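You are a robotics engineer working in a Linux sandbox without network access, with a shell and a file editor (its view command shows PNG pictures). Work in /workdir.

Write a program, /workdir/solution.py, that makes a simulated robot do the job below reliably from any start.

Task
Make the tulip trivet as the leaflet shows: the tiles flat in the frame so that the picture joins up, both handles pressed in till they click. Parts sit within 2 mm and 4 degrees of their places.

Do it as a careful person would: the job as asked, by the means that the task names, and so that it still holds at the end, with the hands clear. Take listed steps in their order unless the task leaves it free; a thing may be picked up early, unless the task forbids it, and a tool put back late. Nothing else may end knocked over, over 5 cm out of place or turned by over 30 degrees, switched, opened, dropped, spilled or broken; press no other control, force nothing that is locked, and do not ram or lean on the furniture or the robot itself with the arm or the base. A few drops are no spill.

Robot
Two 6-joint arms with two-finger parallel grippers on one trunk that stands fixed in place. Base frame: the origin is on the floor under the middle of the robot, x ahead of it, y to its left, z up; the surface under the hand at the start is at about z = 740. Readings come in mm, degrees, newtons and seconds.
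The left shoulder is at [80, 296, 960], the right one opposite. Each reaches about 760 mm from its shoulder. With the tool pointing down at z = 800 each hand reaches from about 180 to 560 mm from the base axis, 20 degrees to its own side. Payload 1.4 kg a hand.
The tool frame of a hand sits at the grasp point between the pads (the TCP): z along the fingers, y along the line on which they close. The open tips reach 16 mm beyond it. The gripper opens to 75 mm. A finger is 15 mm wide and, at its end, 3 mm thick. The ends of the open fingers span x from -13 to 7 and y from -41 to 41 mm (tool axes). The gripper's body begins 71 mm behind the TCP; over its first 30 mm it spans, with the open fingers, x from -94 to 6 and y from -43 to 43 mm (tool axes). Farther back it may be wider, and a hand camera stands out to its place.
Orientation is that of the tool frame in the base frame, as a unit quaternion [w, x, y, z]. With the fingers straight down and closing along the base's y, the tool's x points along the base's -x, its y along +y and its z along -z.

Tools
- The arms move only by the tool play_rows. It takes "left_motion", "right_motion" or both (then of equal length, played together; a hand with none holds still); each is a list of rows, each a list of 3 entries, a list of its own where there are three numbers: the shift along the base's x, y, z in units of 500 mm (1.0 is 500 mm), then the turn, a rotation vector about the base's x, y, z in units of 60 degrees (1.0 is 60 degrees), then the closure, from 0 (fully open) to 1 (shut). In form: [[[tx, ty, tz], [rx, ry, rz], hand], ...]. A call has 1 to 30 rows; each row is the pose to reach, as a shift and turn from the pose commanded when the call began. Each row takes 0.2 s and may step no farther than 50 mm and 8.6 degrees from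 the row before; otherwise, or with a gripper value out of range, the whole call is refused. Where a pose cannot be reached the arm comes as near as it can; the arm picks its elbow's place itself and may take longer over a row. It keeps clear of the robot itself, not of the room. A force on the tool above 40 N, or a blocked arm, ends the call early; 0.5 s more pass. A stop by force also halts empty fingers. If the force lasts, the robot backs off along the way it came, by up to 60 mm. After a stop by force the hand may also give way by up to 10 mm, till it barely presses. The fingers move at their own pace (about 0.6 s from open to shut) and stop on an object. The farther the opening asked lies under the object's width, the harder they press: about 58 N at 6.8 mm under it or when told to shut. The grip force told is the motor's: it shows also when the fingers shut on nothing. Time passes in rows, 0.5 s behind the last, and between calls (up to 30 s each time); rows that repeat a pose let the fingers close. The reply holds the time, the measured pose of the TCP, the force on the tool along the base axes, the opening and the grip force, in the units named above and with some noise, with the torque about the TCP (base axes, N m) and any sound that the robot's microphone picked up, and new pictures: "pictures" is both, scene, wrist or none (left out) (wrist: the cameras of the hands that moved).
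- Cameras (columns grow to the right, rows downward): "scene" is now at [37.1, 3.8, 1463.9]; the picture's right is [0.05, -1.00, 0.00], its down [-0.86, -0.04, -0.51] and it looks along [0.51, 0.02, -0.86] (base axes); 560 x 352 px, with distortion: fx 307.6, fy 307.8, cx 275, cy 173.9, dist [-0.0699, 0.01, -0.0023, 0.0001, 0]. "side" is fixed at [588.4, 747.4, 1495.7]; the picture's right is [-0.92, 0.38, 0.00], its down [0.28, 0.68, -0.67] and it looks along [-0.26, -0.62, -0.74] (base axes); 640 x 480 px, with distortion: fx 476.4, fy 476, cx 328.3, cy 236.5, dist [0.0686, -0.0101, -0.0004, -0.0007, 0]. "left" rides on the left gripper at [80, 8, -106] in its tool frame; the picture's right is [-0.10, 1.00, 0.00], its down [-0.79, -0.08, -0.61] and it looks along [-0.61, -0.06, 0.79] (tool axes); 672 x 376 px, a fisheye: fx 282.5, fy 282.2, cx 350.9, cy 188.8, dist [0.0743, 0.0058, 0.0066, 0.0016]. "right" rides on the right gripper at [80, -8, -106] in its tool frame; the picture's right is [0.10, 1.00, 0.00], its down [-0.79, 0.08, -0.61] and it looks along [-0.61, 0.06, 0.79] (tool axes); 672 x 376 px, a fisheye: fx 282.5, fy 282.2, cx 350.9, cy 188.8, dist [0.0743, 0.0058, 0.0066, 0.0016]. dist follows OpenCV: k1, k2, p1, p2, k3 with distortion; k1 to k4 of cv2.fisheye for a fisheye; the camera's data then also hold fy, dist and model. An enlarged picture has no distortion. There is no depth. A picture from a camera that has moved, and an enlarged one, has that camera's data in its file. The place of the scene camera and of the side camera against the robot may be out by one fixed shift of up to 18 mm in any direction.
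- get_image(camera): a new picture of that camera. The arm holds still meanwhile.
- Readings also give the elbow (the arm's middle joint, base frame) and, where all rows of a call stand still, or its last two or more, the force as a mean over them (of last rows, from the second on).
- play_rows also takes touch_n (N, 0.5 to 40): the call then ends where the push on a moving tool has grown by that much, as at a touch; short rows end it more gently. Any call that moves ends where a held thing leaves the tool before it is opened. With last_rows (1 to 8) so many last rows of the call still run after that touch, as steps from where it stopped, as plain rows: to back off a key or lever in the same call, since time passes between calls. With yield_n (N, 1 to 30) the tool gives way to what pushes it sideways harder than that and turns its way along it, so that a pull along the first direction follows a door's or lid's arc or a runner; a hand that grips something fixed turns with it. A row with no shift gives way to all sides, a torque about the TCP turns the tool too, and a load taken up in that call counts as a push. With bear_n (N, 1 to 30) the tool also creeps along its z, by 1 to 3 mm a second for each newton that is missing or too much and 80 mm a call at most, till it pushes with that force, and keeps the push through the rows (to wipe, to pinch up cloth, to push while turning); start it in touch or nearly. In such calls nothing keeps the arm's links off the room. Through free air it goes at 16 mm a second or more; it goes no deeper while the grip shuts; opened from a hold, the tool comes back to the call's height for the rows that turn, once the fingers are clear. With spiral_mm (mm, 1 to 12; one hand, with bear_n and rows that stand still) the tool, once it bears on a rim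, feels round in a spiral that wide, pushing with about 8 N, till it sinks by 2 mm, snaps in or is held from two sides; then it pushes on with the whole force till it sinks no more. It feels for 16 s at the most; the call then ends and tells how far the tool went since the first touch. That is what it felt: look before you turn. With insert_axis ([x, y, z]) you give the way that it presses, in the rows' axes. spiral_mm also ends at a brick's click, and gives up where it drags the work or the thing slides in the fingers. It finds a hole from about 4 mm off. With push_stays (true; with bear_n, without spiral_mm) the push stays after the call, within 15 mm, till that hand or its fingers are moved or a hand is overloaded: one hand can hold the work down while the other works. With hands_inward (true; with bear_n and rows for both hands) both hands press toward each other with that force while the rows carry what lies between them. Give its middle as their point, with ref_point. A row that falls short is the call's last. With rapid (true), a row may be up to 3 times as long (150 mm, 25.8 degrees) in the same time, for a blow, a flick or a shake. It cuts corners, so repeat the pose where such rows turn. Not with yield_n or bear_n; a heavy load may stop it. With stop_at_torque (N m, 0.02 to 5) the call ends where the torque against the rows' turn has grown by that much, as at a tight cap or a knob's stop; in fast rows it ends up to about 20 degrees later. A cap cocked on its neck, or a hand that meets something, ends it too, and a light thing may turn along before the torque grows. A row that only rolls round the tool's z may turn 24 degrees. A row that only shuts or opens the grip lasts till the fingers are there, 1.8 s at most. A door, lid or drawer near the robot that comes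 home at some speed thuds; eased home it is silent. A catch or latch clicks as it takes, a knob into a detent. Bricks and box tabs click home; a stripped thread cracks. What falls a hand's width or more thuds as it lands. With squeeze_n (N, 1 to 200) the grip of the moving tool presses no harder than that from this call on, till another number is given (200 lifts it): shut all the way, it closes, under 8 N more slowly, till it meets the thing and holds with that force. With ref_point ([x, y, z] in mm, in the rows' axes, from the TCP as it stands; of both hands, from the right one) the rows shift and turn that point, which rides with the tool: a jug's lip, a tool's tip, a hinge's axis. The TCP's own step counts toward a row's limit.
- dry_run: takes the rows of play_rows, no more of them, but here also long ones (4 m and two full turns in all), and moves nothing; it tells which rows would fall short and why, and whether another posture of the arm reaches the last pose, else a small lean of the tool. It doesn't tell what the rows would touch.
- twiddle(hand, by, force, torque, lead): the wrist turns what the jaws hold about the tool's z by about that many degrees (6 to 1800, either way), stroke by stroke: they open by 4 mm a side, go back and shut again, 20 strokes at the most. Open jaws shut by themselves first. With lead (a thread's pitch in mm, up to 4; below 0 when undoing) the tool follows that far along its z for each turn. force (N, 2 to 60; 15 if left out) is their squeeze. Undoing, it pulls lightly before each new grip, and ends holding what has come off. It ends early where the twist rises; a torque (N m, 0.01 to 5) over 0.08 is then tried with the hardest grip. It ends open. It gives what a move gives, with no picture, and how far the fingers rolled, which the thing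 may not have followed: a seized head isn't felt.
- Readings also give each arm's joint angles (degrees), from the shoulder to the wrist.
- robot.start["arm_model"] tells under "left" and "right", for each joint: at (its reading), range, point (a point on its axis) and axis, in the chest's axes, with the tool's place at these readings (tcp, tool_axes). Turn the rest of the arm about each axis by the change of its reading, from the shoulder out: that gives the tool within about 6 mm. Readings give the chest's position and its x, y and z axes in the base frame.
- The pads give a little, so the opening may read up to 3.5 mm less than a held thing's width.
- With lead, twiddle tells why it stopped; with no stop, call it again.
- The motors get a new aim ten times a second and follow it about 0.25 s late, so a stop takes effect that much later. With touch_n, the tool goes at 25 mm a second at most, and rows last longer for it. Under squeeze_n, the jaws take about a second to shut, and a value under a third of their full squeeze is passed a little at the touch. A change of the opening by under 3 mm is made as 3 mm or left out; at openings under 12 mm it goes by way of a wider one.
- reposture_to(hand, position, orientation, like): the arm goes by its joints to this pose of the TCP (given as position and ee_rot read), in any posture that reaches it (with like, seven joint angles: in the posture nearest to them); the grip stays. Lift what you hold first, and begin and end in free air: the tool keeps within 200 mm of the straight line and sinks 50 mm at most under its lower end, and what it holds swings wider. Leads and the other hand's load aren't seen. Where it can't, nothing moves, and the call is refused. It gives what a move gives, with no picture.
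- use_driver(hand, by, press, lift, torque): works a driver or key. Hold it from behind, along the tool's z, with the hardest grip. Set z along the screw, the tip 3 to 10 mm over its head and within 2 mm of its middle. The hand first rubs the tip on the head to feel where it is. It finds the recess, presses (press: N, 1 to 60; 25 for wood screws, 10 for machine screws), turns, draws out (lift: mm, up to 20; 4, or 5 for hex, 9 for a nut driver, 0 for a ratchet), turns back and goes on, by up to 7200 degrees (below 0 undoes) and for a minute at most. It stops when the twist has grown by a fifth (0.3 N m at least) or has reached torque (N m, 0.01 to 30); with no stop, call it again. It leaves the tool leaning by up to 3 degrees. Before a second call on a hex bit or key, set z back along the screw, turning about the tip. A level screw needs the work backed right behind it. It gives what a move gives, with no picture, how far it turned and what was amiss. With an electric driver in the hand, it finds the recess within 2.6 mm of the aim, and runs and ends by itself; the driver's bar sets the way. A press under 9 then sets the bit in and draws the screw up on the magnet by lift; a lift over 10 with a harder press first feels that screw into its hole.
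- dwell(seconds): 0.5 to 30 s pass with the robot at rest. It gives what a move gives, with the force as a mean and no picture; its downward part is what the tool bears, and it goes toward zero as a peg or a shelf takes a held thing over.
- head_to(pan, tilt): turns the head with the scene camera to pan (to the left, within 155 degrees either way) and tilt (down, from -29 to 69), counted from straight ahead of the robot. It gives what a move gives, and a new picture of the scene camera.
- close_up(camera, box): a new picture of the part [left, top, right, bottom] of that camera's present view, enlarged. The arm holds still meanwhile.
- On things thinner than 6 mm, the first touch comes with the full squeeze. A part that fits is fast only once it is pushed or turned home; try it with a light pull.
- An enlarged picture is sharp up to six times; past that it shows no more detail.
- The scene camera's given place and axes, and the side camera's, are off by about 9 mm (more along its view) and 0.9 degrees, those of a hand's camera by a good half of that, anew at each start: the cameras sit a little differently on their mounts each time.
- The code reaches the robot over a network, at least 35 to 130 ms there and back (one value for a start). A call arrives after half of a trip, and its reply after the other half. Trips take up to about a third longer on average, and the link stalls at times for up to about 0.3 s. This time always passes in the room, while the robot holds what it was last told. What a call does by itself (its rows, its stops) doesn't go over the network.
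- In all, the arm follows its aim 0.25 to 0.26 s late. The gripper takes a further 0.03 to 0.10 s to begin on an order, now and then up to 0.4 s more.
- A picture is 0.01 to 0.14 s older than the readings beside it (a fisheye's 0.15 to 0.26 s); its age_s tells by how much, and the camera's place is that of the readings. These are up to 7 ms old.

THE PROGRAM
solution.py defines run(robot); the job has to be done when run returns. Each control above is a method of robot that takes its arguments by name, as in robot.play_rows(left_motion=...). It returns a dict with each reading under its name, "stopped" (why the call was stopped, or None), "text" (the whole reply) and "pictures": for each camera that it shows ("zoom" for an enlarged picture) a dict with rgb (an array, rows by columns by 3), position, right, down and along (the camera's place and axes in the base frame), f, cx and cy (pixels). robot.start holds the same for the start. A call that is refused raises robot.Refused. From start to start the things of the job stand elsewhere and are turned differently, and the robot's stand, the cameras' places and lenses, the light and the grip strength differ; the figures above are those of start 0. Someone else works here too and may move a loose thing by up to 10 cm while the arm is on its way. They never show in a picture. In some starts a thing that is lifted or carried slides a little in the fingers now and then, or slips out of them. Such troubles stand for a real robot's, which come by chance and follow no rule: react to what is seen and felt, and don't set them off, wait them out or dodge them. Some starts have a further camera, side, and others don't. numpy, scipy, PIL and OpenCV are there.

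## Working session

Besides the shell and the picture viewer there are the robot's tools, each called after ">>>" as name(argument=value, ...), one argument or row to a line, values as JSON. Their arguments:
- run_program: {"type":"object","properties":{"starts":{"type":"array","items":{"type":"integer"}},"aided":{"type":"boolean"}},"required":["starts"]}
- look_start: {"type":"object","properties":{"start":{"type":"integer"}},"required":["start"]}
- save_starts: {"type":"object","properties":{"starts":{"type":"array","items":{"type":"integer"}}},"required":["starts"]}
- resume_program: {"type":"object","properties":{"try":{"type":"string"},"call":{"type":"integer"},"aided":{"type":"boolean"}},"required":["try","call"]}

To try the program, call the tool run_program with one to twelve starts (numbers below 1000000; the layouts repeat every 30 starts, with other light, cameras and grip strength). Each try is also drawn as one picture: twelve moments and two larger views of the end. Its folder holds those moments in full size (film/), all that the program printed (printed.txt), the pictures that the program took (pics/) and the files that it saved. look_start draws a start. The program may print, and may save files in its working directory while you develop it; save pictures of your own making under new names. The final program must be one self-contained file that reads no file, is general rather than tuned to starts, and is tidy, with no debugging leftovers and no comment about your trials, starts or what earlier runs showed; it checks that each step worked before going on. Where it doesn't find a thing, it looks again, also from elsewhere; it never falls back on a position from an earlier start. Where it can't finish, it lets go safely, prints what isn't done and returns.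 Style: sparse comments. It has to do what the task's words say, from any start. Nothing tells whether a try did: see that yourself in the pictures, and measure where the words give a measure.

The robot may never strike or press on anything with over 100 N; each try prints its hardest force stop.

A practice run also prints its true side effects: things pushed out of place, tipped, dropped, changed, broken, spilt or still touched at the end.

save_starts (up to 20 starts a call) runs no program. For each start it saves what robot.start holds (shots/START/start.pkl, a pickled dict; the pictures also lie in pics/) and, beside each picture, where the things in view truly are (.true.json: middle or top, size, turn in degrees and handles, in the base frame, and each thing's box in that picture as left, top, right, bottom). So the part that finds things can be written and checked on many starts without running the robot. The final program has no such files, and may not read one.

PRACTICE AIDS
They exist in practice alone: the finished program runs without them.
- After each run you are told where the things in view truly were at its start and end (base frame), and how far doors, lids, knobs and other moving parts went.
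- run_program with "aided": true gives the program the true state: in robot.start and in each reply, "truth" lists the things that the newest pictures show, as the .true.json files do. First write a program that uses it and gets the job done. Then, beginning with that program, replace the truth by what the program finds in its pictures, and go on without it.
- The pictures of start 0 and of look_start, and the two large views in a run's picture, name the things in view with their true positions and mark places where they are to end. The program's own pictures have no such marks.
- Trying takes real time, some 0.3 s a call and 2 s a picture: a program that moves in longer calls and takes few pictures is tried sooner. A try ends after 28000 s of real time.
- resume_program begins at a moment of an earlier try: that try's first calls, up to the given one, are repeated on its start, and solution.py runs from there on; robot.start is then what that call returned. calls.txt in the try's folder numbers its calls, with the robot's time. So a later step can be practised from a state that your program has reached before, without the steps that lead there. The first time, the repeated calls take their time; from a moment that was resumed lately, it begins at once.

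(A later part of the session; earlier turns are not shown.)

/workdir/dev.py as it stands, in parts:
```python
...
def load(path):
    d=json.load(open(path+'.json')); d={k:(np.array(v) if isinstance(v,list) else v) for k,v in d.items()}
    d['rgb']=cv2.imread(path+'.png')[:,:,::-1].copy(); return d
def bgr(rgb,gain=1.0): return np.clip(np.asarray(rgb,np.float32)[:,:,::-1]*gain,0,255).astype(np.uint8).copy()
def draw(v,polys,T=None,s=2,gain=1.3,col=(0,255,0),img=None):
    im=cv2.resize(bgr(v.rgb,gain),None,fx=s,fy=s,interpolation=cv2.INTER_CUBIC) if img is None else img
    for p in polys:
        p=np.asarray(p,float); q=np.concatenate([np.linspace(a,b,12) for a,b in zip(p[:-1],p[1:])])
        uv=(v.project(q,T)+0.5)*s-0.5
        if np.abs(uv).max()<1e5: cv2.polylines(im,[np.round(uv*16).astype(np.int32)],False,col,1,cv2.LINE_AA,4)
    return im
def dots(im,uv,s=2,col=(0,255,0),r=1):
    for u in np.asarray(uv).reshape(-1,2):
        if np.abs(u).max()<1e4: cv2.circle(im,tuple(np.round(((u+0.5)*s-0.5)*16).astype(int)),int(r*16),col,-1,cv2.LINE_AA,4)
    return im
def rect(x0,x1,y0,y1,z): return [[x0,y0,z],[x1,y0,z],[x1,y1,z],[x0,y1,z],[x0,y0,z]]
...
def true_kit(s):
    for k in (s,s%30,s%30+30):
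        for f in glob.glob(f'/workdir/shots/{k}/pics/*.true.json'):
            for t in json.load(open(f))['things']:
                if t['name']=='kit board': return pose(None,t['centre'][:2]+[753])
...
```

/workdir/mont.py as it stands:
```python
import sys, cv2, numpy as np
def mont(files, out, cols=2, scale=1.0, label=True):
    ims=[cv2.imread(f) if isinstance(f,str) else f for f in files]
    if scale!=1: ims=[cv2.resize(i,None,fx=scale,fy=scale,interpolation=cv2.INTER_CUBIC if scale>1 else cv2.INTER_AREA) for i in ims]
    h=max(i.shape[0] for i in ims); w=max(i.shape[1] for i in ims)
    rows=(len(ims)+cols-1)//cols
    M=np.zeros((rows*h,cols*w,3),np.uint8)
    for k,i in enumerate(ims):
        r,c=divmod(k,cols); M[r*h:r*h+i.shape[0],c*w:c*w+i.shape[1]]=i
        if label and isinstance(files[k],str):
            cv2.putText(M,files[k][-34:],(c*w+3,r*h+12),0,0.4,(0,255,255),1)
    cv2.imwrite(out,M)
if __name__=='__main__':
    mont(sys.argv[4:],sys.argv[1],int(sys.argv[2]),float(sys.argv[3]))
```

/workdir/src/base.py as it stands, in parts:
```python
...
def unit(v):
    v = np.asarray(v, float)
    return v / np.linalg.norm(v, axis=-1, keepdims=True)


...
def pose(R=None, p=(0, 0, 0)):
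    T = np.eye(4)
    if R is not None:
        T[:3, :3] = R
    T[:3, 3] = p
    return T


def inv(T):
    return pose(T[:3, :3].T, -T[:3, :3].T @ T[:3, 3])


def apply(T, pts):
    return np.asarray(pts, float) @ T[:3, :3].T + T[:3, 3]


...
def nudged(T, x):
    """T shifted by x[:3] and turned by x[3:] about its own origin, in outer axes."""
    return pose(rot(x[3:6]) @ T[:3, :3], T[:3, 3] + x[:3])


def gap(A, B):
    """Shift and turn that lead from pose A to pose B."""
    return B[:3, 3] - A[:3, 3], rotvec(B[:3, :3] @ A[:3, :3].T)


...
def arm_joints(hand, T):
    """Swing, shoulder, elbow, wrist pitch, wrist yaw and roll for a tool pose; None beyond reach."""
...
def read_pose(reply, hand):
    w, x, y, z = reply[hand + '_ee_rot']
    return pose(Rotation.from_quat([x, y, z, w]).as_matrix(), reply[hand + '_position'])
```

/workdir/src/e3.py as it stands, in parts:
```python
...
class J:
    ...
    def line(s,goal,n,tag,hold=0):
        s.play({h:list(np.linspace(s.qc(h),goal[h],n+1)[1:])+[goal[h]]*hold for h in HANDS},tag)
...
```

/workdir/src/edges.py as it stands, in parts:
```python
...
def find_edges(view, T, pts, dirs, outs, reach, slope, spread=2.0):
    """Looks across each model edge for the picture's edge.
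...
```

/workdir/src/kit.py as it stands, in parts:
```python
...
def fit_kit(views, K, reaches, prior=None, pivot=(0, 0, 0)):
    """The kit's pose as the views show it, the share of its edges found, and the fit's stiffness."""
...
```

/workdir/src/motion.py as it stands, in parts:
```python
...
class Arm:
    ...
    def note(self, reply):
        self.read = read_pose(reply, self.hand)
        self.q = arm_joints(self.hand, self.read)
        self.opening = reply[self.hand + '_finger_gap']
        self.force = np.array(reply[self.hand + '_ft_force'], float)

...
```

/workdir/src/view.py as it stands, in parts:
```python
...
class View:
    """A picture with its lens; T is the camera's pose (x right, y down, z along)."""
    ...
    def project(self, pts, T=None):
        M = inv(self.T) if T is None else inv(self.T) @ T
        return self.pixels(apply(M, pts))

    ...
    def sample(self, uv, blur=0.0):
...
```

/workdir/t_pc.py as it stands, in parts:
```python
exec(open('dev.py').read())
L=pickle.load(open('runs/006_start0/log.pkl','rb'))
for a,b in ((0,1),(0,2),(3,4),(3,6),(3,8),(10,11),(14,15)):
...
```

```bash
cd /workdir && cat > t_wr.py <<'EOF'
exec(open('dev.py').read())
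def locate(v,K0):
    best=(0,None,None)
    piv=apply(inv(K0),v.T[:3,3])
    for a in ([0,0,0],[3,0,0],[-3,0,0],[0,3,0],[0,-3,0],[0,0,4],[0,0,-4]):
        K=nudged(K0@pose(None,piv),np.array([0,0,0,*(v.T[:3,:3]@a)]))@pose(None,-piv)
        K,q,H=fit_kit([v],K,(24,14,8,4,2,2),prior=(K0,15.,6.),pivot=piv)
        if q>best[0]: best=(q,K,H)
        if q>0.75: break
    return best
mask=np.ones((376,672),bool); mask[140:,170:580]=False
out=[];ims=[]
for s in (1,3,4):
    L=pickle.load(open(f'runs/010_start{s}/log.pkl','rb')); K0=true_kit(s)
    for l in L:
        if l['tag'] not in('pose','small'): continue
        v=View(l['pic']); v.mask=mask; h=l['cam']
        q,K,H=locate(v,K0)
        C=K0@inv(K)@v.given; R=read_pose(l['state'],h); X=inv(R)@v.given
        Tt=C@inv(X); qt=arm_joints(h,Tt); qr=arm_joints(h,R)
        d,w=gap(R,Tt)
        if s==1 or q<0.6: print(s,h[0],l['tag'].ljust(5),'%.2f'%q,qr.round(0),'d',d.round(1),'w',w.round(1),'dq',None if qt is None else (qt-qr).round(1))
        out.append(dict(s=s,h=h,q=q,C=C,R=R,X=X,H=H,heading=l['heading'][h],tag=l['tag'],raw=l['state'][h+'_joint angles']))
        if s==1 and len(ims)<6 and l['tag']=='pose': ims.append(draw(v,[rect(-69,69,-127,127,14),rect(-100,100,-370,370,0)],K,s=1))
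pickle.dump(out,open('wr.pkl','wb')); mont(ims,'v/a.png',2)
EOF
python3 t_wr.py
```

```text
1 l pose  0.66 [-26.  29.  96.  29. -16. -20.] d [  0.3   4.8 -12.4] w [1.9 6.2 1. ] dq [ 0.9  5.5 -7.1  7.9 -0.9  0.5]
1 l small 0.86 [-25.  29.  95.  30. -16. -21.] d [ -0.8  11.6 -12. ] w [1.9 6.1 0.9] dq [ 1.6  4.7 -5.9  7.6 -1.  -0.4]
1 l pose  0.87 [-44.  61.  41.  79.   6.  -5.] d [ 5.1 21.1 -4. ] w [3.9 4.6 1.9] dq [  2.4   9.4 -16.   12.6  -0.2  -0.5]
1 l pose  0.67 [-23.  20. 104.  27.  -8.  26.] d [-12.6   8.   -9.3] w [2.6 0.9 1.5] dq [-0.7 -1.3  3.1 -0.1  2.8  1. ]
1 l pose  0.81 [-51.  33.  89.  36.  10. -74.] d [ 6.1 -1.3 -1.9] w [4.4 1.5 1.2] dq [-0.1  5.  -8.4  7.9  1.9  0.7]
1 l small 0.81 [-50.  33.  89.  36.   9. -75.] d [ 2.2 -5.3 -2.2] w [4.4 1.4 1. ] dq [-0.9  5.1 -8.5  7.9  2.2  1.2]
1 l pose  0.98 [-33.  40.  77.  64. -11.  88.] d [  5.7 -27.3  -2.3] w [3.  5.8 1.2] dq [ -2.2  11.7 -19.4  13.5  -1.    3.4]
1 l pose  0.74 [-35.  38.  77.  39.  -7.  36.] d [-8.  -2.5 24.5] w [3.4 6.2 0.8] dq [ -0.6   5.1 -15.6  17.4  -0.2   1.6]
1 l pose  0.68 [-49.  41.  73.  54.  20. -51.] d [-1.5 17.4  2.7] w [4.9 0.2 1.8] dq [ 0.3  1.1 -1.4  4.5  3.4  1.1]
1 l small 0.66 [-49.  41.  73.  54.  20. -51.] d [11.1 12.5 -7.8] w [4.4 5.1 1.6] dq [  2.3   7.1 -11.1  10.4  -1.   -0.7]
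1 l pose  0.89 [-30.  33.  89.  42.   4. -66.] d [ -0.5  12.  -12.4] w [2.5 5.5 1.2] dq [ 1.5  4.8 -5.9  7.1 -0.6 -0.2]
1 l pose  0.93 [-41.  27.  93.  60.  15. -67.] d [ 3.2 18.7 -6.3] w [2.8 4.4 1.6] dq [ 2.8  3.3 -3.1  4.7 -0.6 -1.2]
1 l pose  0.78 [-14.  49.  62.  71. -10.  80.] d [ 1.6  6.3 -3.5] w [0.7 6.2 1.4] dq [  1.1   7.5 -12.2  10.7  -0.8   0.3]
1 l small 0.78 [-15.  49.  62.  70. -10.  80.] d [ 1.8  8.7 -2.7] w [0.9 6.3 1.7] dq [  1.4   7.5 -12.2  11.   -0.7   0.3]
1 l pose  0.87 [-19.  35.  87.  37. -18.  81.] d [-2.5 -4.6  6.4] w [0.9 3.6 0.7] dq [-0.6  1.8 -5.3  6.7  0.1  1.4]
1 l pose  0.76 [-32.  41.  86.  29. -17.  77.] d [  7.5 -24.  -13. ] w [2.8 6.6 1. ] dq [ -1.7  10.1 -16.5  12.6  -0.1   3.1]
1 r pose  0.85 [28. 37. 81. 46. 16. 53.] d [ 2.3 -0.1  1.3] w [ 0.4 -0.4 -2.4] dq [-0.1 -0.3  0.4 -1.2 -0.5 -2.4]
1 r small 0.83 [28. 38. 78. 47. 16. 54.] d [ 2.2 -0.1  1.3] w [ 0.5 -0.5 -2.6] dq [-0.1 -0.6  0.9 -1.7 -0.6 -2.6]
1 r pose  0.85 [ 44.  36.  95.  25. -25.  40.] d [-0.3  0.1  3. ] w [ 1.7 -1.2 -2.9] dq [ 0.1 -0.4  0.1 -0.3 -0.9 -3.2]
1 r pose  0.98 [  5.  33.  92.  53.  10. -47.] d [ 0.2 -3.7  2.2] w [ 0.2 -0.1 -2.4] dq [-0.7 -0.9  0.9 -0.4  0.1 -1.7]
1 r pose  0.82 [22. 39. 81. 63. 19. -3.] d [-1.9  0.1 -9.3] w [-0.8 -2.2 -2.3] dq [ 0.4 -2.2  5.2 -5.7 -1.5 -2.9]
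1 r small 0.75 [22. 39. 81. 63. 18. -3.] d [-1.6 -2.2 -7.4] w [-0.7 -2.2 -2.6] dq [ 0.1 -2.6  5.4 -5.4 -1.4 -2.8]
1 r pose  0.97 [ 22.   3. 138.   8.  16.  86.] d [ 0.1 -3.2  6.5] w [ 0.9  0.3 -1.8] dq [-0.6 -1.3 -0.3  1.2  0.3 -1.6]
1 r pose  0.93 [ 36.  41.  66.  66.   3. -17.] d [-2.3 -0.8 -8.9] w [-0.2 -1.8 -2.9] dq [ 0.4 -2.2  5.6 -4.8 -1.6 -3.2]
1 r pose  0.86 [ 24.  26. 102.  40.  -5.  -3.] d [-1.3  0.8  0.2] w [ 0.7 -1.4 -2.7] dq [ 0.1 -1.3  2.  -2.  -0.5 -2.7]
1 r small 0.90 [ 25.  26. 103.  39.  -5.  -4.] d [ 0.9 -0.6 -0.1] w [ 0.8 -1.4 -2.9] dq [-0.2 -1.   1.6 -1.9 -0.5 -2.6]
1 r pose  0.95 [44. 36. 79. 62. 12. 54.] d [1.3 0.6 0.5] w [-0.7 -1.  -2.7] dq [ 0.3 -0.2  0.2 -0.9 -1.4 -3. ]
1 r pose  0.80 [ 38.  27.  99.  30. -22.  40.] d [-2.6  0.2  3.6] w [ 2.4 -1.5 -2. ] dq [ 0.  -1.8  2.  -2.   0.  -2.4]
1 r pose  0.80 [ 24.   6. 121.  33. -17. -56.] d [21.5  8.8  7.8] w [-1.3  8.2 -4.1] dq [ -0.8  11.1 -17.   15.    1.1  -3.8]
1 r small 0.81 [ 23.   6. 120.  34. -16. -55.] d [23.   8.6  6.6] w [-1.5  8.2 -4.2] dq [ -0.8  11.7 -17.5  15.1   0.9  -3.8]
1 r pose  0.76 [43. 27. 99. 45.  5. 64.] d [-13.1   1.1  -5.2] w [-0.1 -8.4 -2.6] dq [  4.4  -5.1  10.6 -11.4  -7.3  -5.5]
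1 r pose  0.79 [32. 44. 71. 44.  3.  4.] d [-3.8  0.5 -1. ] w [ 1.  -1.5 -2.5] dq [ 0.4 -2.5  4.8 -4.2 -1.  -2.7]
3 r pose  0.54 [ 14.  41.  66.  61.  -4. -48.] d [-10.   -4.6  12.9] w [-2.4  4.3  4. ] dq [ 0.2  2.9 -8.1  9.6 -0.6  3.9]
3 r pose  0.41 [22. 40. 79. 41.  8.  4.] d [-8.8 -4.7  7.6] w [-0.5  0.5  2.3] dq [-0.1 -1.9  1.2  1.7  0.5  2.3]
3 r pose  0.52 [ 6. 36. 80. 43. 21.  2.] d [ 7.  16.5 -5.2] w [-2.1  3.6  5.4] dq [  2.4   7.9 -13.   10.3  -0.6   3.6]
3 r small 0.49 [ 7. 37. 78. 43. 21.  2.] d [ 8.2 13.6 -4. ] w [-2.   3.4  5. ] dq [  2.    7.8 -13.3  10.3  -0.5   3.6]
3 r pose  0.50 [  2.  17. 113.  20.  14. -18.] d [-22.5 -15.7   1.3] w [-1.5  0.3  7. ] dq [-2.6 -2.8  2.5  3.2  3.3  9.5]
3 r pose  0.55 [ 13.  33.  87.  41.  -5. -41.] d [-26.7  -0.5  21.5] w [-1.4  1.9  7.2] dq [ 0.9 -4.8  2.   4.5  1.   6.3]
4 l pose  0.55 [-21.  32.  93.  28.  -6.  64.] d [-8.3 -8.8 13.1] w [ 0.6 -1.7 -2.7] dq [-1.6 -2.3  0.7  0.4  0.5 -1.6]
```

View /workdir/v/a.png

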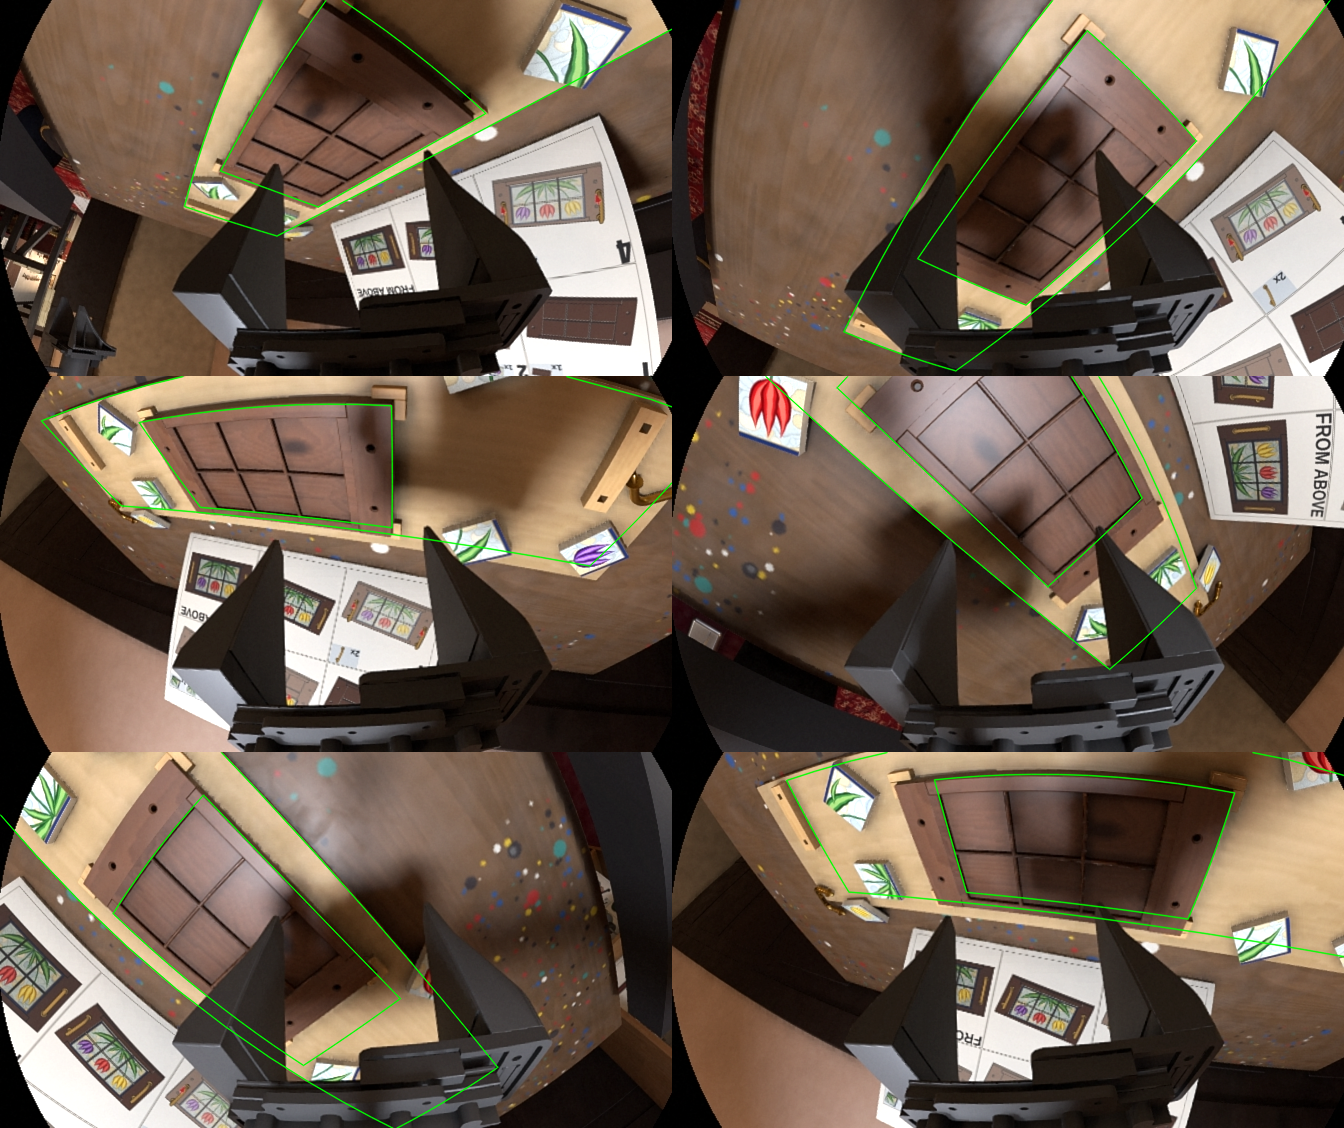

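```bash
cd /workdir && cat > t_col.py <<'EOF'
exec(open('dev.py').read())
ims=[]
for s,ks in ((1,(1,7)),(3,(4,30)),(4,(1,28))):
    L=pickle.load(open(f'runs/010_start{s}/log.pkl','rb'))
    for k in ks:
        rgb=L[k]['pic']['rgb'].astype(np.float32); r,g,b=np.moveaxis(np.log(cv2.GaussianBlur(rgb,(0,0),1)+8),-1,0)
        y=2*g-r-b
        ims+= [cv2.resize(bgr(rgb),None,fx=.6,fy=.6,interpolation=cv2.INTER_AREA),cv2.resize(cv2.cvtColor(np.clip(128+y*350,0,255).astype(np.uint8),cv2.COLOR_GRAY2BGR),None,fx=.6,fy=.6,interpolation=cv2.INTER_AREA)]
mont(ims,'v/a.png',4)
L=pickle.load(open(f'runs/010_start1/log.pkl','rb'))
mont([bgr(l['pic']['rgb'],1.4) for l in L if l['tag']=='fingerzoom'],'v/b.png',3,0.7)
EOF
python3 t_col.py
```

```text
(no output)
```

View /workdir/v/a.png

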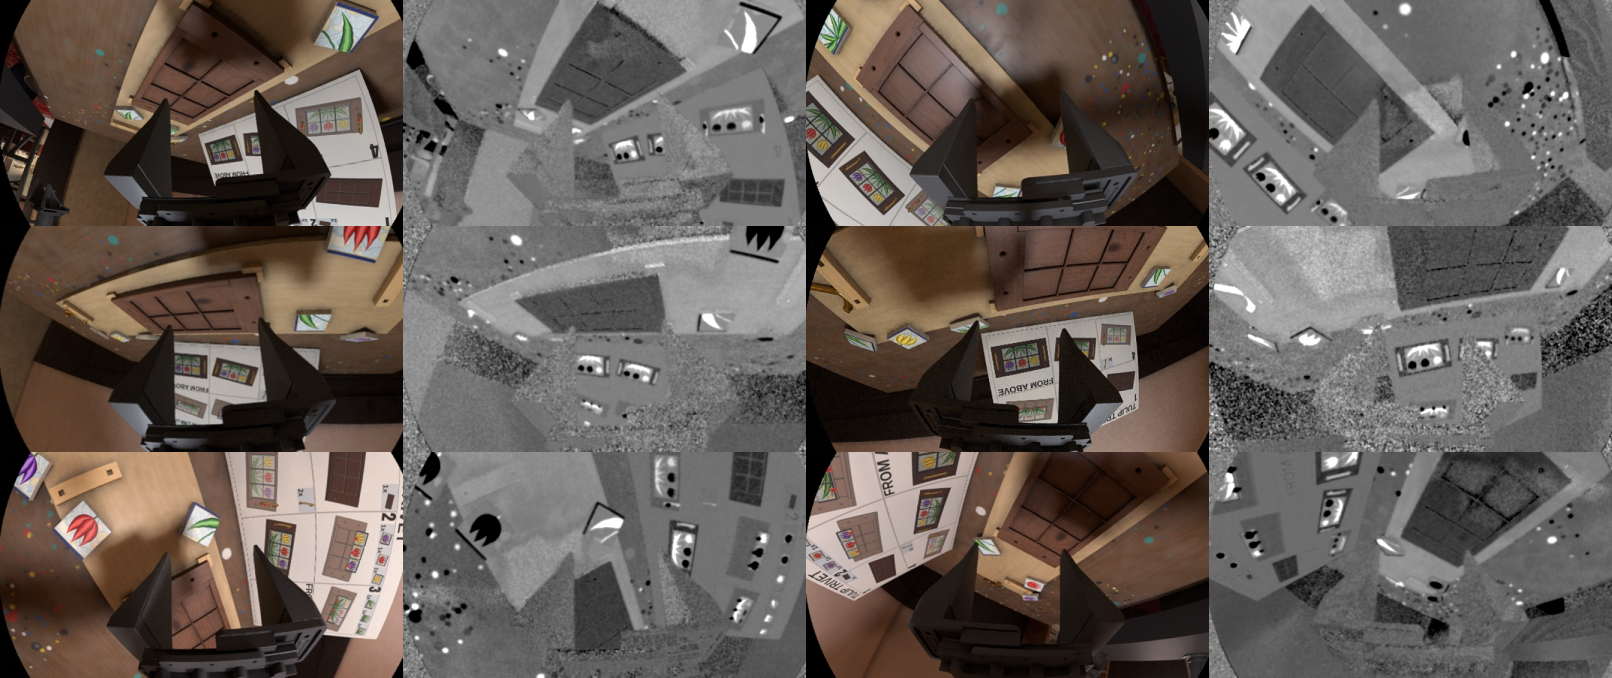

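View /workdir/v/b.png

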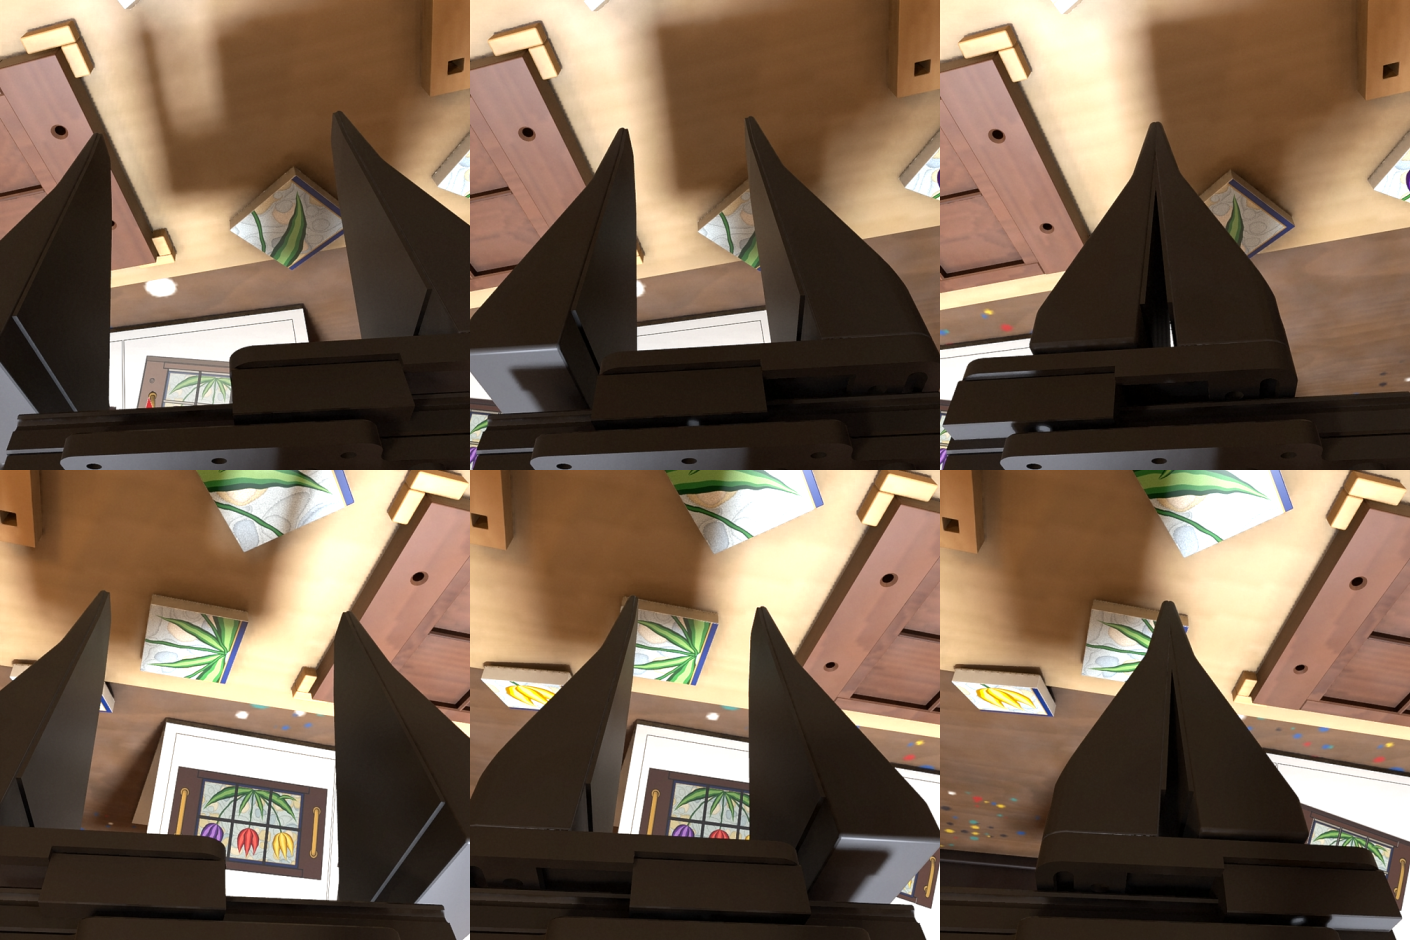

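```bash
cd /workdir && cat > t_f0.py <<'EOF'
exec(open('dev.py').read())
L=pickle.load(open('runs/006_start0/log.pkl','rb'))
l=L[2]; v=View(l['pic']); T=read_pose(l['state'],'left'); print(T, l['state']['left_finger_gap'])
eye=apply(inv(T),v.T[:3,3]); print(eye)
g=l['state']['left_finger_gap']/2
y=np.sign(eye[1])*(g+2)
xs=np.arange(25,-100,-0.2); zs=np.arange(-85,35,0.2)
X,Z=np.meshgrid(xs,zs,indexing='ij')
im=bgr(v.sample(v.project(np.stack([X,X*0+y,Z],-1),T)),1.3)
for x in range(-90,30,10): cv2.line(im,(0,int((25-x)*5)),(8,int((25-x)*5)),(0,255,0)); cv2.putText(im,str(x),(10,int((25-x)*5)+4),0,.35,(0,255,0))
for z in range(-80,40,10): cv2.line(im,(int((z+85)*5),0),(int((z+85)*5),8),(0,255,0)); cv2.putText(im,str(z),(int((z+85)*5)-8,20),0,.35,(0,255,0))
L=pickle.load(open('runs/010_start1/log.pkl','rb'))
Z=[l for l in L if l['tag']=='fingerzoom']
for l in Z: print(l['cam'],l['state'][l['cam']+'_finger_gap'],l['pic']['f'],l['pic']['cx'],l['pic']['cy'])
l=Z[1]; v=View(l['pic']); T=read_pose(l['state'],'left'); g=l['state']['left_finger_gap']/2
im2=draw(v,[[[7,s*g,-50],[7,s*g,16],[-8,s*g,16],[-60,s*g,-50]] for s in (1,-1)],T,s=1,gain=2.5)
mont([im,im2],'v/a.png',2)
EOF
python3 t_f0.py
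```

```text
[[  -0.75    0.62    0.25  337.4 ]
 [  -0.21    0.14   -0.97   -1.9 ]
 [  -0.63   -0.78    0.03 1095.9 ]
 [   0.      0.      0.      1.  ]] 0.0
[ -15.48 -470.65  -66.13]
left 74.9 628.0 309.3 246.9
left 38.1 628.0 309.3 246.9
left 0.0 628.0 309.3 246.9
right 74.9 628.0 309.3 246.9
right 38.1 628.0 309.3 246.9
right 0.0 628.0 309.3 246.9
```

View /workdir/v/a.png

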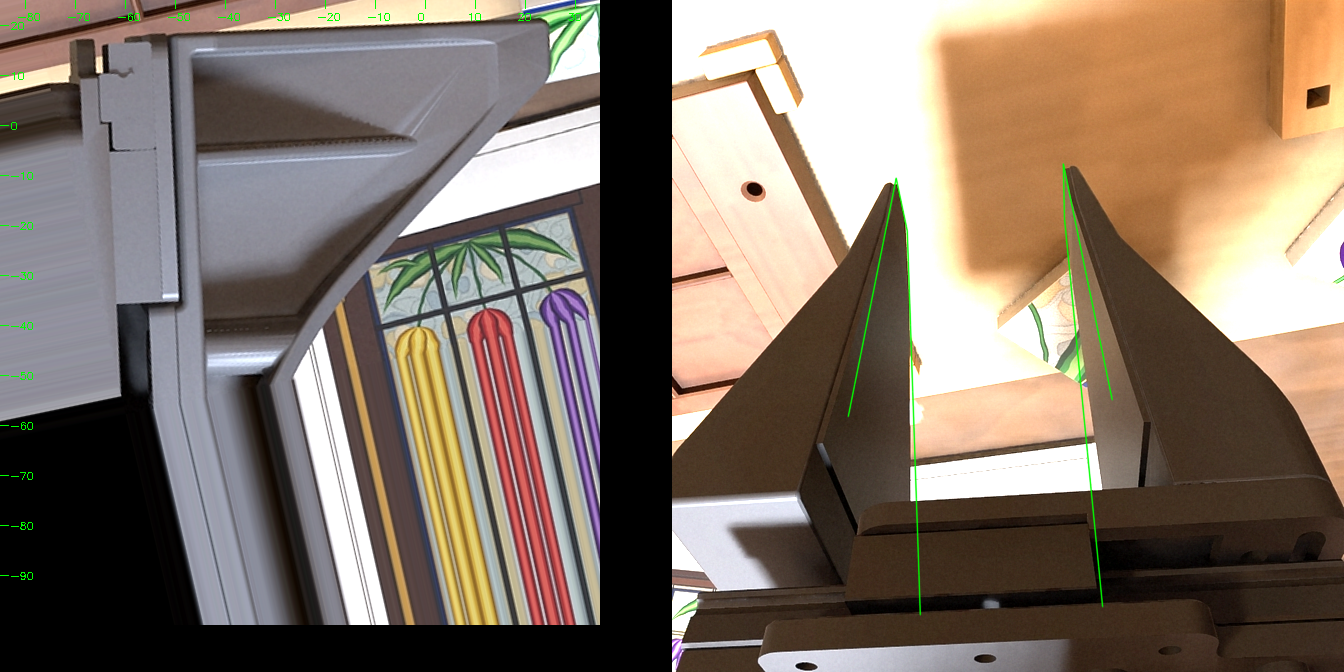

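```bash
cd /workdir && cat > t_f1.py <<'EOF'
exec(open('dev.py').read())
D=[]
for s in (1,3,4):
    for l in pickle.load(open(f'runs/010_start{s}/log.pkl','rb')):
        if l['tag']=='fingerzoom':
            h=l['cam']; v=View(l['pic']); v.T=inv(read_pose(l['state'],h))@v.given
            D.append(((s,h),v,l['state'][h+'_finger_gap']/2,v.T.copy()))
keys=sorted({d[0] for d in D})
for k in keys: print(k,[d[3][:3,3] for d in D if d[0]==k][0])
# knots: outer edge upward to the tip, then the inner back edge
P0=np.array([[7,24,-42],[7,15,-22],[7,6,-1],[7,4,7],[7,2.3,14.5],[6.5,1.7,15.7],[6.5,0.5,15.7],[-4,0,15.7],[-6.5,0,13.5],[-15,0.4,5],[-27,1,-8],[-42,2,-20]],float)
def curve(P,g,s,step=0.8):
    pts=[];dirs=[];outs=[]
    for k,(a,b) in enumerate(zip(P[:-1],P[1:])):
        n=max(2,min(12,int(np.linalg.norm(P0[k+1]-P0[k])/step)))
        t=(np.arange(n)+.5)/n
        pts.append(a+t[:,None]*(b-a)); dirs.append(np.tile(unit(b-a),(n,1)))
        outs.append(np.tile([0,1,0.] if k<4 else [0.5,0.3,1] if k<6 else [0,-1,0.],(n,1)))
    m=np.array([1,s,1.]); pts=np.concatenate(pts)
    return (pts+[0,g,0])*m,np.concatenate(dirs)*m,np.concatenate(outs)*m,pts
P=P0.copy(); X=np.zeros((len(keys),6))
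def cam(k,X,T0): return inv(nudged(np.eye(4),X[keys.index(k)]))@T0
for reach in (25,16,10,6,4,3,3):
    obs=[]
    for k,v,g,T0 in D:
        v.T=cam(k,X,T0)
        for s in (1,-1):
            pts,dirs,outs,raw=curve(P,g,s)
            uv,n,st=find_edges(v,np.eye(4),pts,dirs,outs,reach,rising,1.0)
            w=np.clip(st/0.08-0.3,0,1)
            if g<10: w*=outs[:,1]*s>0
            obs.append((k,v,g,T0,s,uv,n,w))
    def res(x,parts=False):
        P=x[:P0.size].reshape(-1,3); X=x[P0.size:].reshape(-1,6); r=[]
        for k,v,g,T0,s,uv,n,w in obs:
            v.T=cam(k,X,T0); r.append(((v.project(curve(P,g,s)[0])-uv)*n).sum(1)*w/max(0.5,reach/5))
        if parts: return r
        tang=np.gradient(P0,axis=0); tang=unit(tang)
        return np.concatenate(r+[((P-P0)/3).ravel(),((P-P0)*tang).sum(1)/0.5,(X/[3,3,3,.5,.5,.5]).ravel()*.5,(P[:5,0]-7)/.1,(P[5:8,2]-15.8)/.1,P[7:9,1]/.05])
    x=least_squares(res,np.concatenate([P.ravel(),X.ravel()]),loss='soft_l1',max_nfev=8).x
    P=x[:P0.size].reshape(-1,3); X=x[P0.size:].reshape(-1,6)
    r=np.concatenate(res(x,True)); print(reach,np.median(np.abs(r[r!=0]))*max(0.5,reach/5))
print(P); print(X)
ims=[]
for k,v,g,T0 in D[:6]:
    v.T=cam(k,X,T0); im=draw(v,[],s=1,gain=2)
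    for s in (1,-1): dots(im,v.project(curve(P,g,s)[0]),1)
    ims.append(im[120:520,80:600])
mont(ims,'v/a.png',3)
EOF
python3 t_f1.py
```

```text
(1, 'left') [  79.71    7.81 -107.37]
(1, 'right') [  79.27   -8.14 -105.84]
(3, 'left') [  80.15    7.92 -107.  ]
(3, 'right') [  79.44   -8.23 -105.9 ]
(4, 'left') [  78.93    8.07 -107.09]
(4, 'right') [  79.85   -7.71 -105.68]
25 1.9562862433305226
16 1.1809058776522867
10 0.8425737790534841
6 0.6601012706933232
4 0.5769982917749747
3 0.5120783441041444
3 0.49650486528102944
[[  7.23  18.08 -44.65]
 [  6.99   8.63 -21.05]
 [  6.91   6.21 -14.43]
 [  6.99   2.82   6.63]
 [  7.03   2.28   9.68]
 [  5.1    2.69  15.81]
 [  4.74   0.25  15.78]
 [ -4.53   0.17  15.87]
 [ -6.45   0.04  14.54]
 [-17.3   -0.01   2.77]
 [-26.95   0.47  -7.94]
 [-40.11   1.33 -22.42]]
[[ 1.09  0.64 -0.12  0.95 -1.11  0.56]
 [-0.05  2.89 -2.11 -0.25 -2.02  0.04]
 [ 0.59  3.9  -0.53  0.2  -1.6   0.23]
 [-4.7   3.71  4.3  -0.81 -1.53  0.05]
 [-3.03  0.49  1.77  0.35 -1.83  0.32]
 [-0.59  3.87  5.24 -0.4  -0.96 -0.92]]
```

View /workdir/v/a.png

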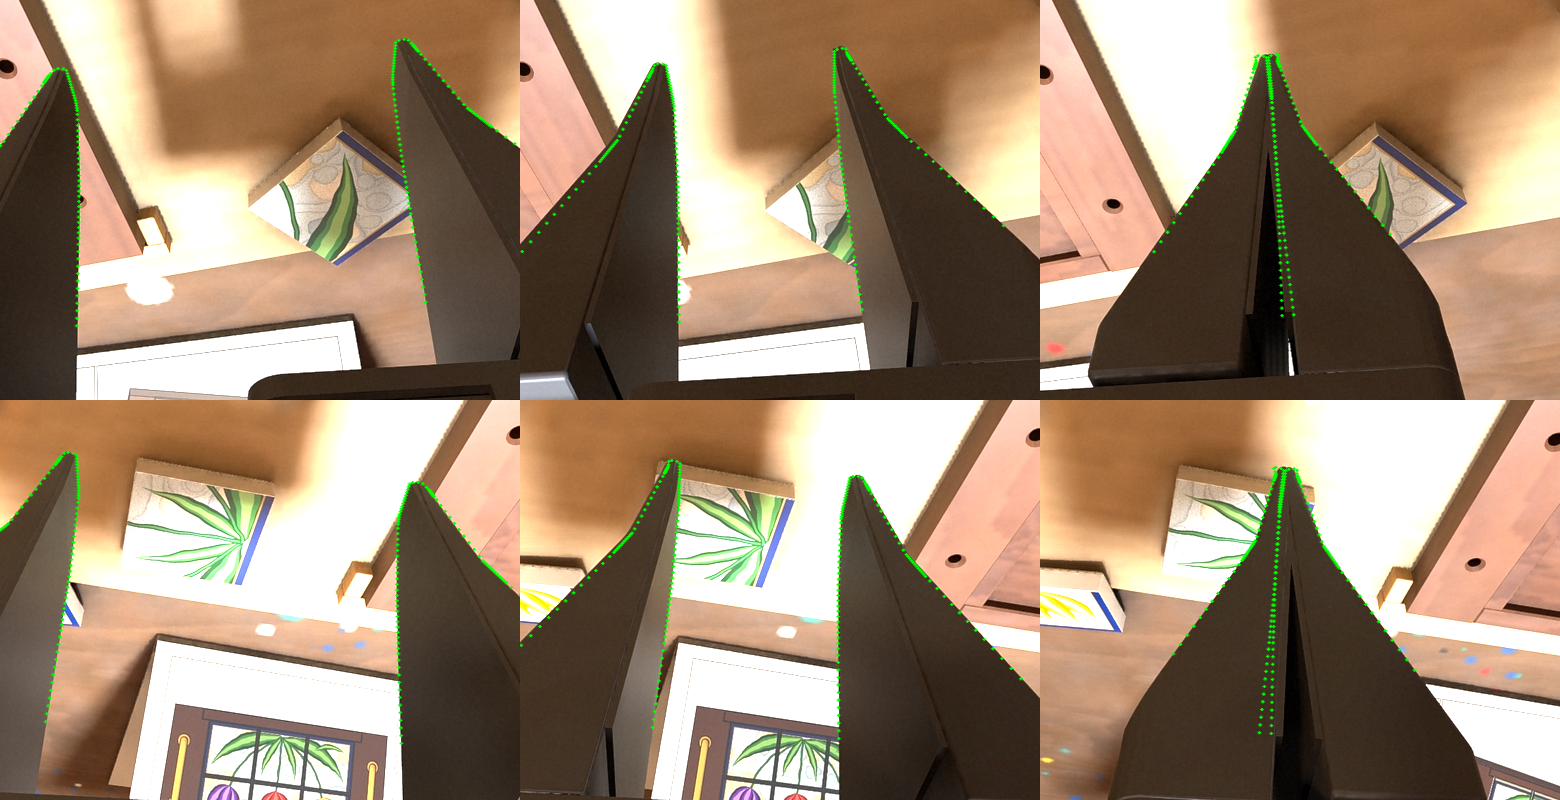

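```bash
cd /workdir && python3 - <<'EOF'
s=open('t_f1.py').read()
s=s.replace("if l['tag']=='fingerzoom':","if l['tag']=='fingerzoom' and l['state'][l['cam']+'_finger_gap']>10:")
s=s.replace("P0=np.array([[7,24,-42],[7,15,-22],[7,6,-1],[7,4,7],[7,2.3,14.5],[6.5,1.7,15.7],[6.5,0.5,15.7],[-4,0,15.7],[-6.5,0,13.5],[-15,0.4,5],[-27,1,-8],[-42,2,-20]],float)",
"P0=np.array([[5.5,19,-46],[6,12.5,-30],[6.2,6,-13],[6.6,4.5,0],[7,2.7,13.5],[6.3,2,15.7],[5.5,0.4,15.9],[-4,0,15.9],[-6.5,0,14],[-17,0.1,3],[-27,0.5,-8],[-42,1.3,-24]],float)")
s=s.replace("(P[:5,0]-7)/.1,(P[5:8,2]-15.8)/.1,P[7:9,1]/.05]","(P[4:5,0]-7)/.1,np.diff(P[:5,0]-P0[:5,0],2)/.1,(P[6:8,2]-15.9)/.1]").replace("(X/[3,3,3,.5,.5,.5]).ravel()*.5","(X/[3,3,3,.5,.5,.5]).ravel()").replace("((P-P0)*tang).sum(1)/0.5","((P-P0)*tang).sum(1)/0.3")
s=s.replace("(25,16,10,6,4,3,3)","(25,16,10,6,4,3,2,2)").replace("max(0.5,reach/5)","max(0.3,reach/6)").replace("D[:6]","D[:4]").replace("'v/a.png',3","'v/a.png',2,1.5").replace("im[120:520,80:600]","im[120:420,80:600]")
s+="\npickle.dump((P,dict(zip(keys,X))),open('finger.pkl','wb'))\n"
open('t_f1.py','w').write(s)
EOF
python3 t_f1.py
```

```text
(1, 'left') [  79.71    7.81 -107.37]
(1, 'right') [  79.27   -8.14 -105.84]
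(3, 'left') [  80.15    7.92 -107.  ]
(3, 'right') [  79.44   -8.23 -105.9 ]
(4, 'left') [  78.93    8.07 -107.09]
(4, 'right') [  79.85   -7.71 -105.68]
25 0.8232287502027605
16 0.4591860845729323
10 0.35394832687003314
6 0.29111226038737426
4 0.2552862384329624
3 0.24360924137947187
2 0.22085674816579662
2 0.21547843671196754
[[  6.49  21.95 -44.84]
 [  6.72  15.03 -29.01]
 [  6.67   7.72 -11.42]
 [  6.74   5.59   0.15]
 [  6.87   2.85  14.86]
 [  6.8    1.95  15.83]
 [  5.9    0.27  15.94]
 [ -3.42   0.08  15.27]
 [ -5.49   0.08  13.67]
 [-16.19   0.04   1.36]
 [-25.64   0.63  -9.2 ]
 [-40.12   1.62 -25.75]]
[[-0.83  0.16  0.06  0.03 -0.16 -0.38]
 [-2.03  3.01 -1.94  0.08 -0.46  0.14]
 [-1.42  3.86 -0.39  0.07  0.01  0.22]
 [-6.73  4.03  4.39 -0.24 -0.11  0.61]
 [-5.08  0.31  1.89  0.06 -0.26  0.01]
 [-2.77  4.21  5.37  0.19  0.77 -0.39]]
```

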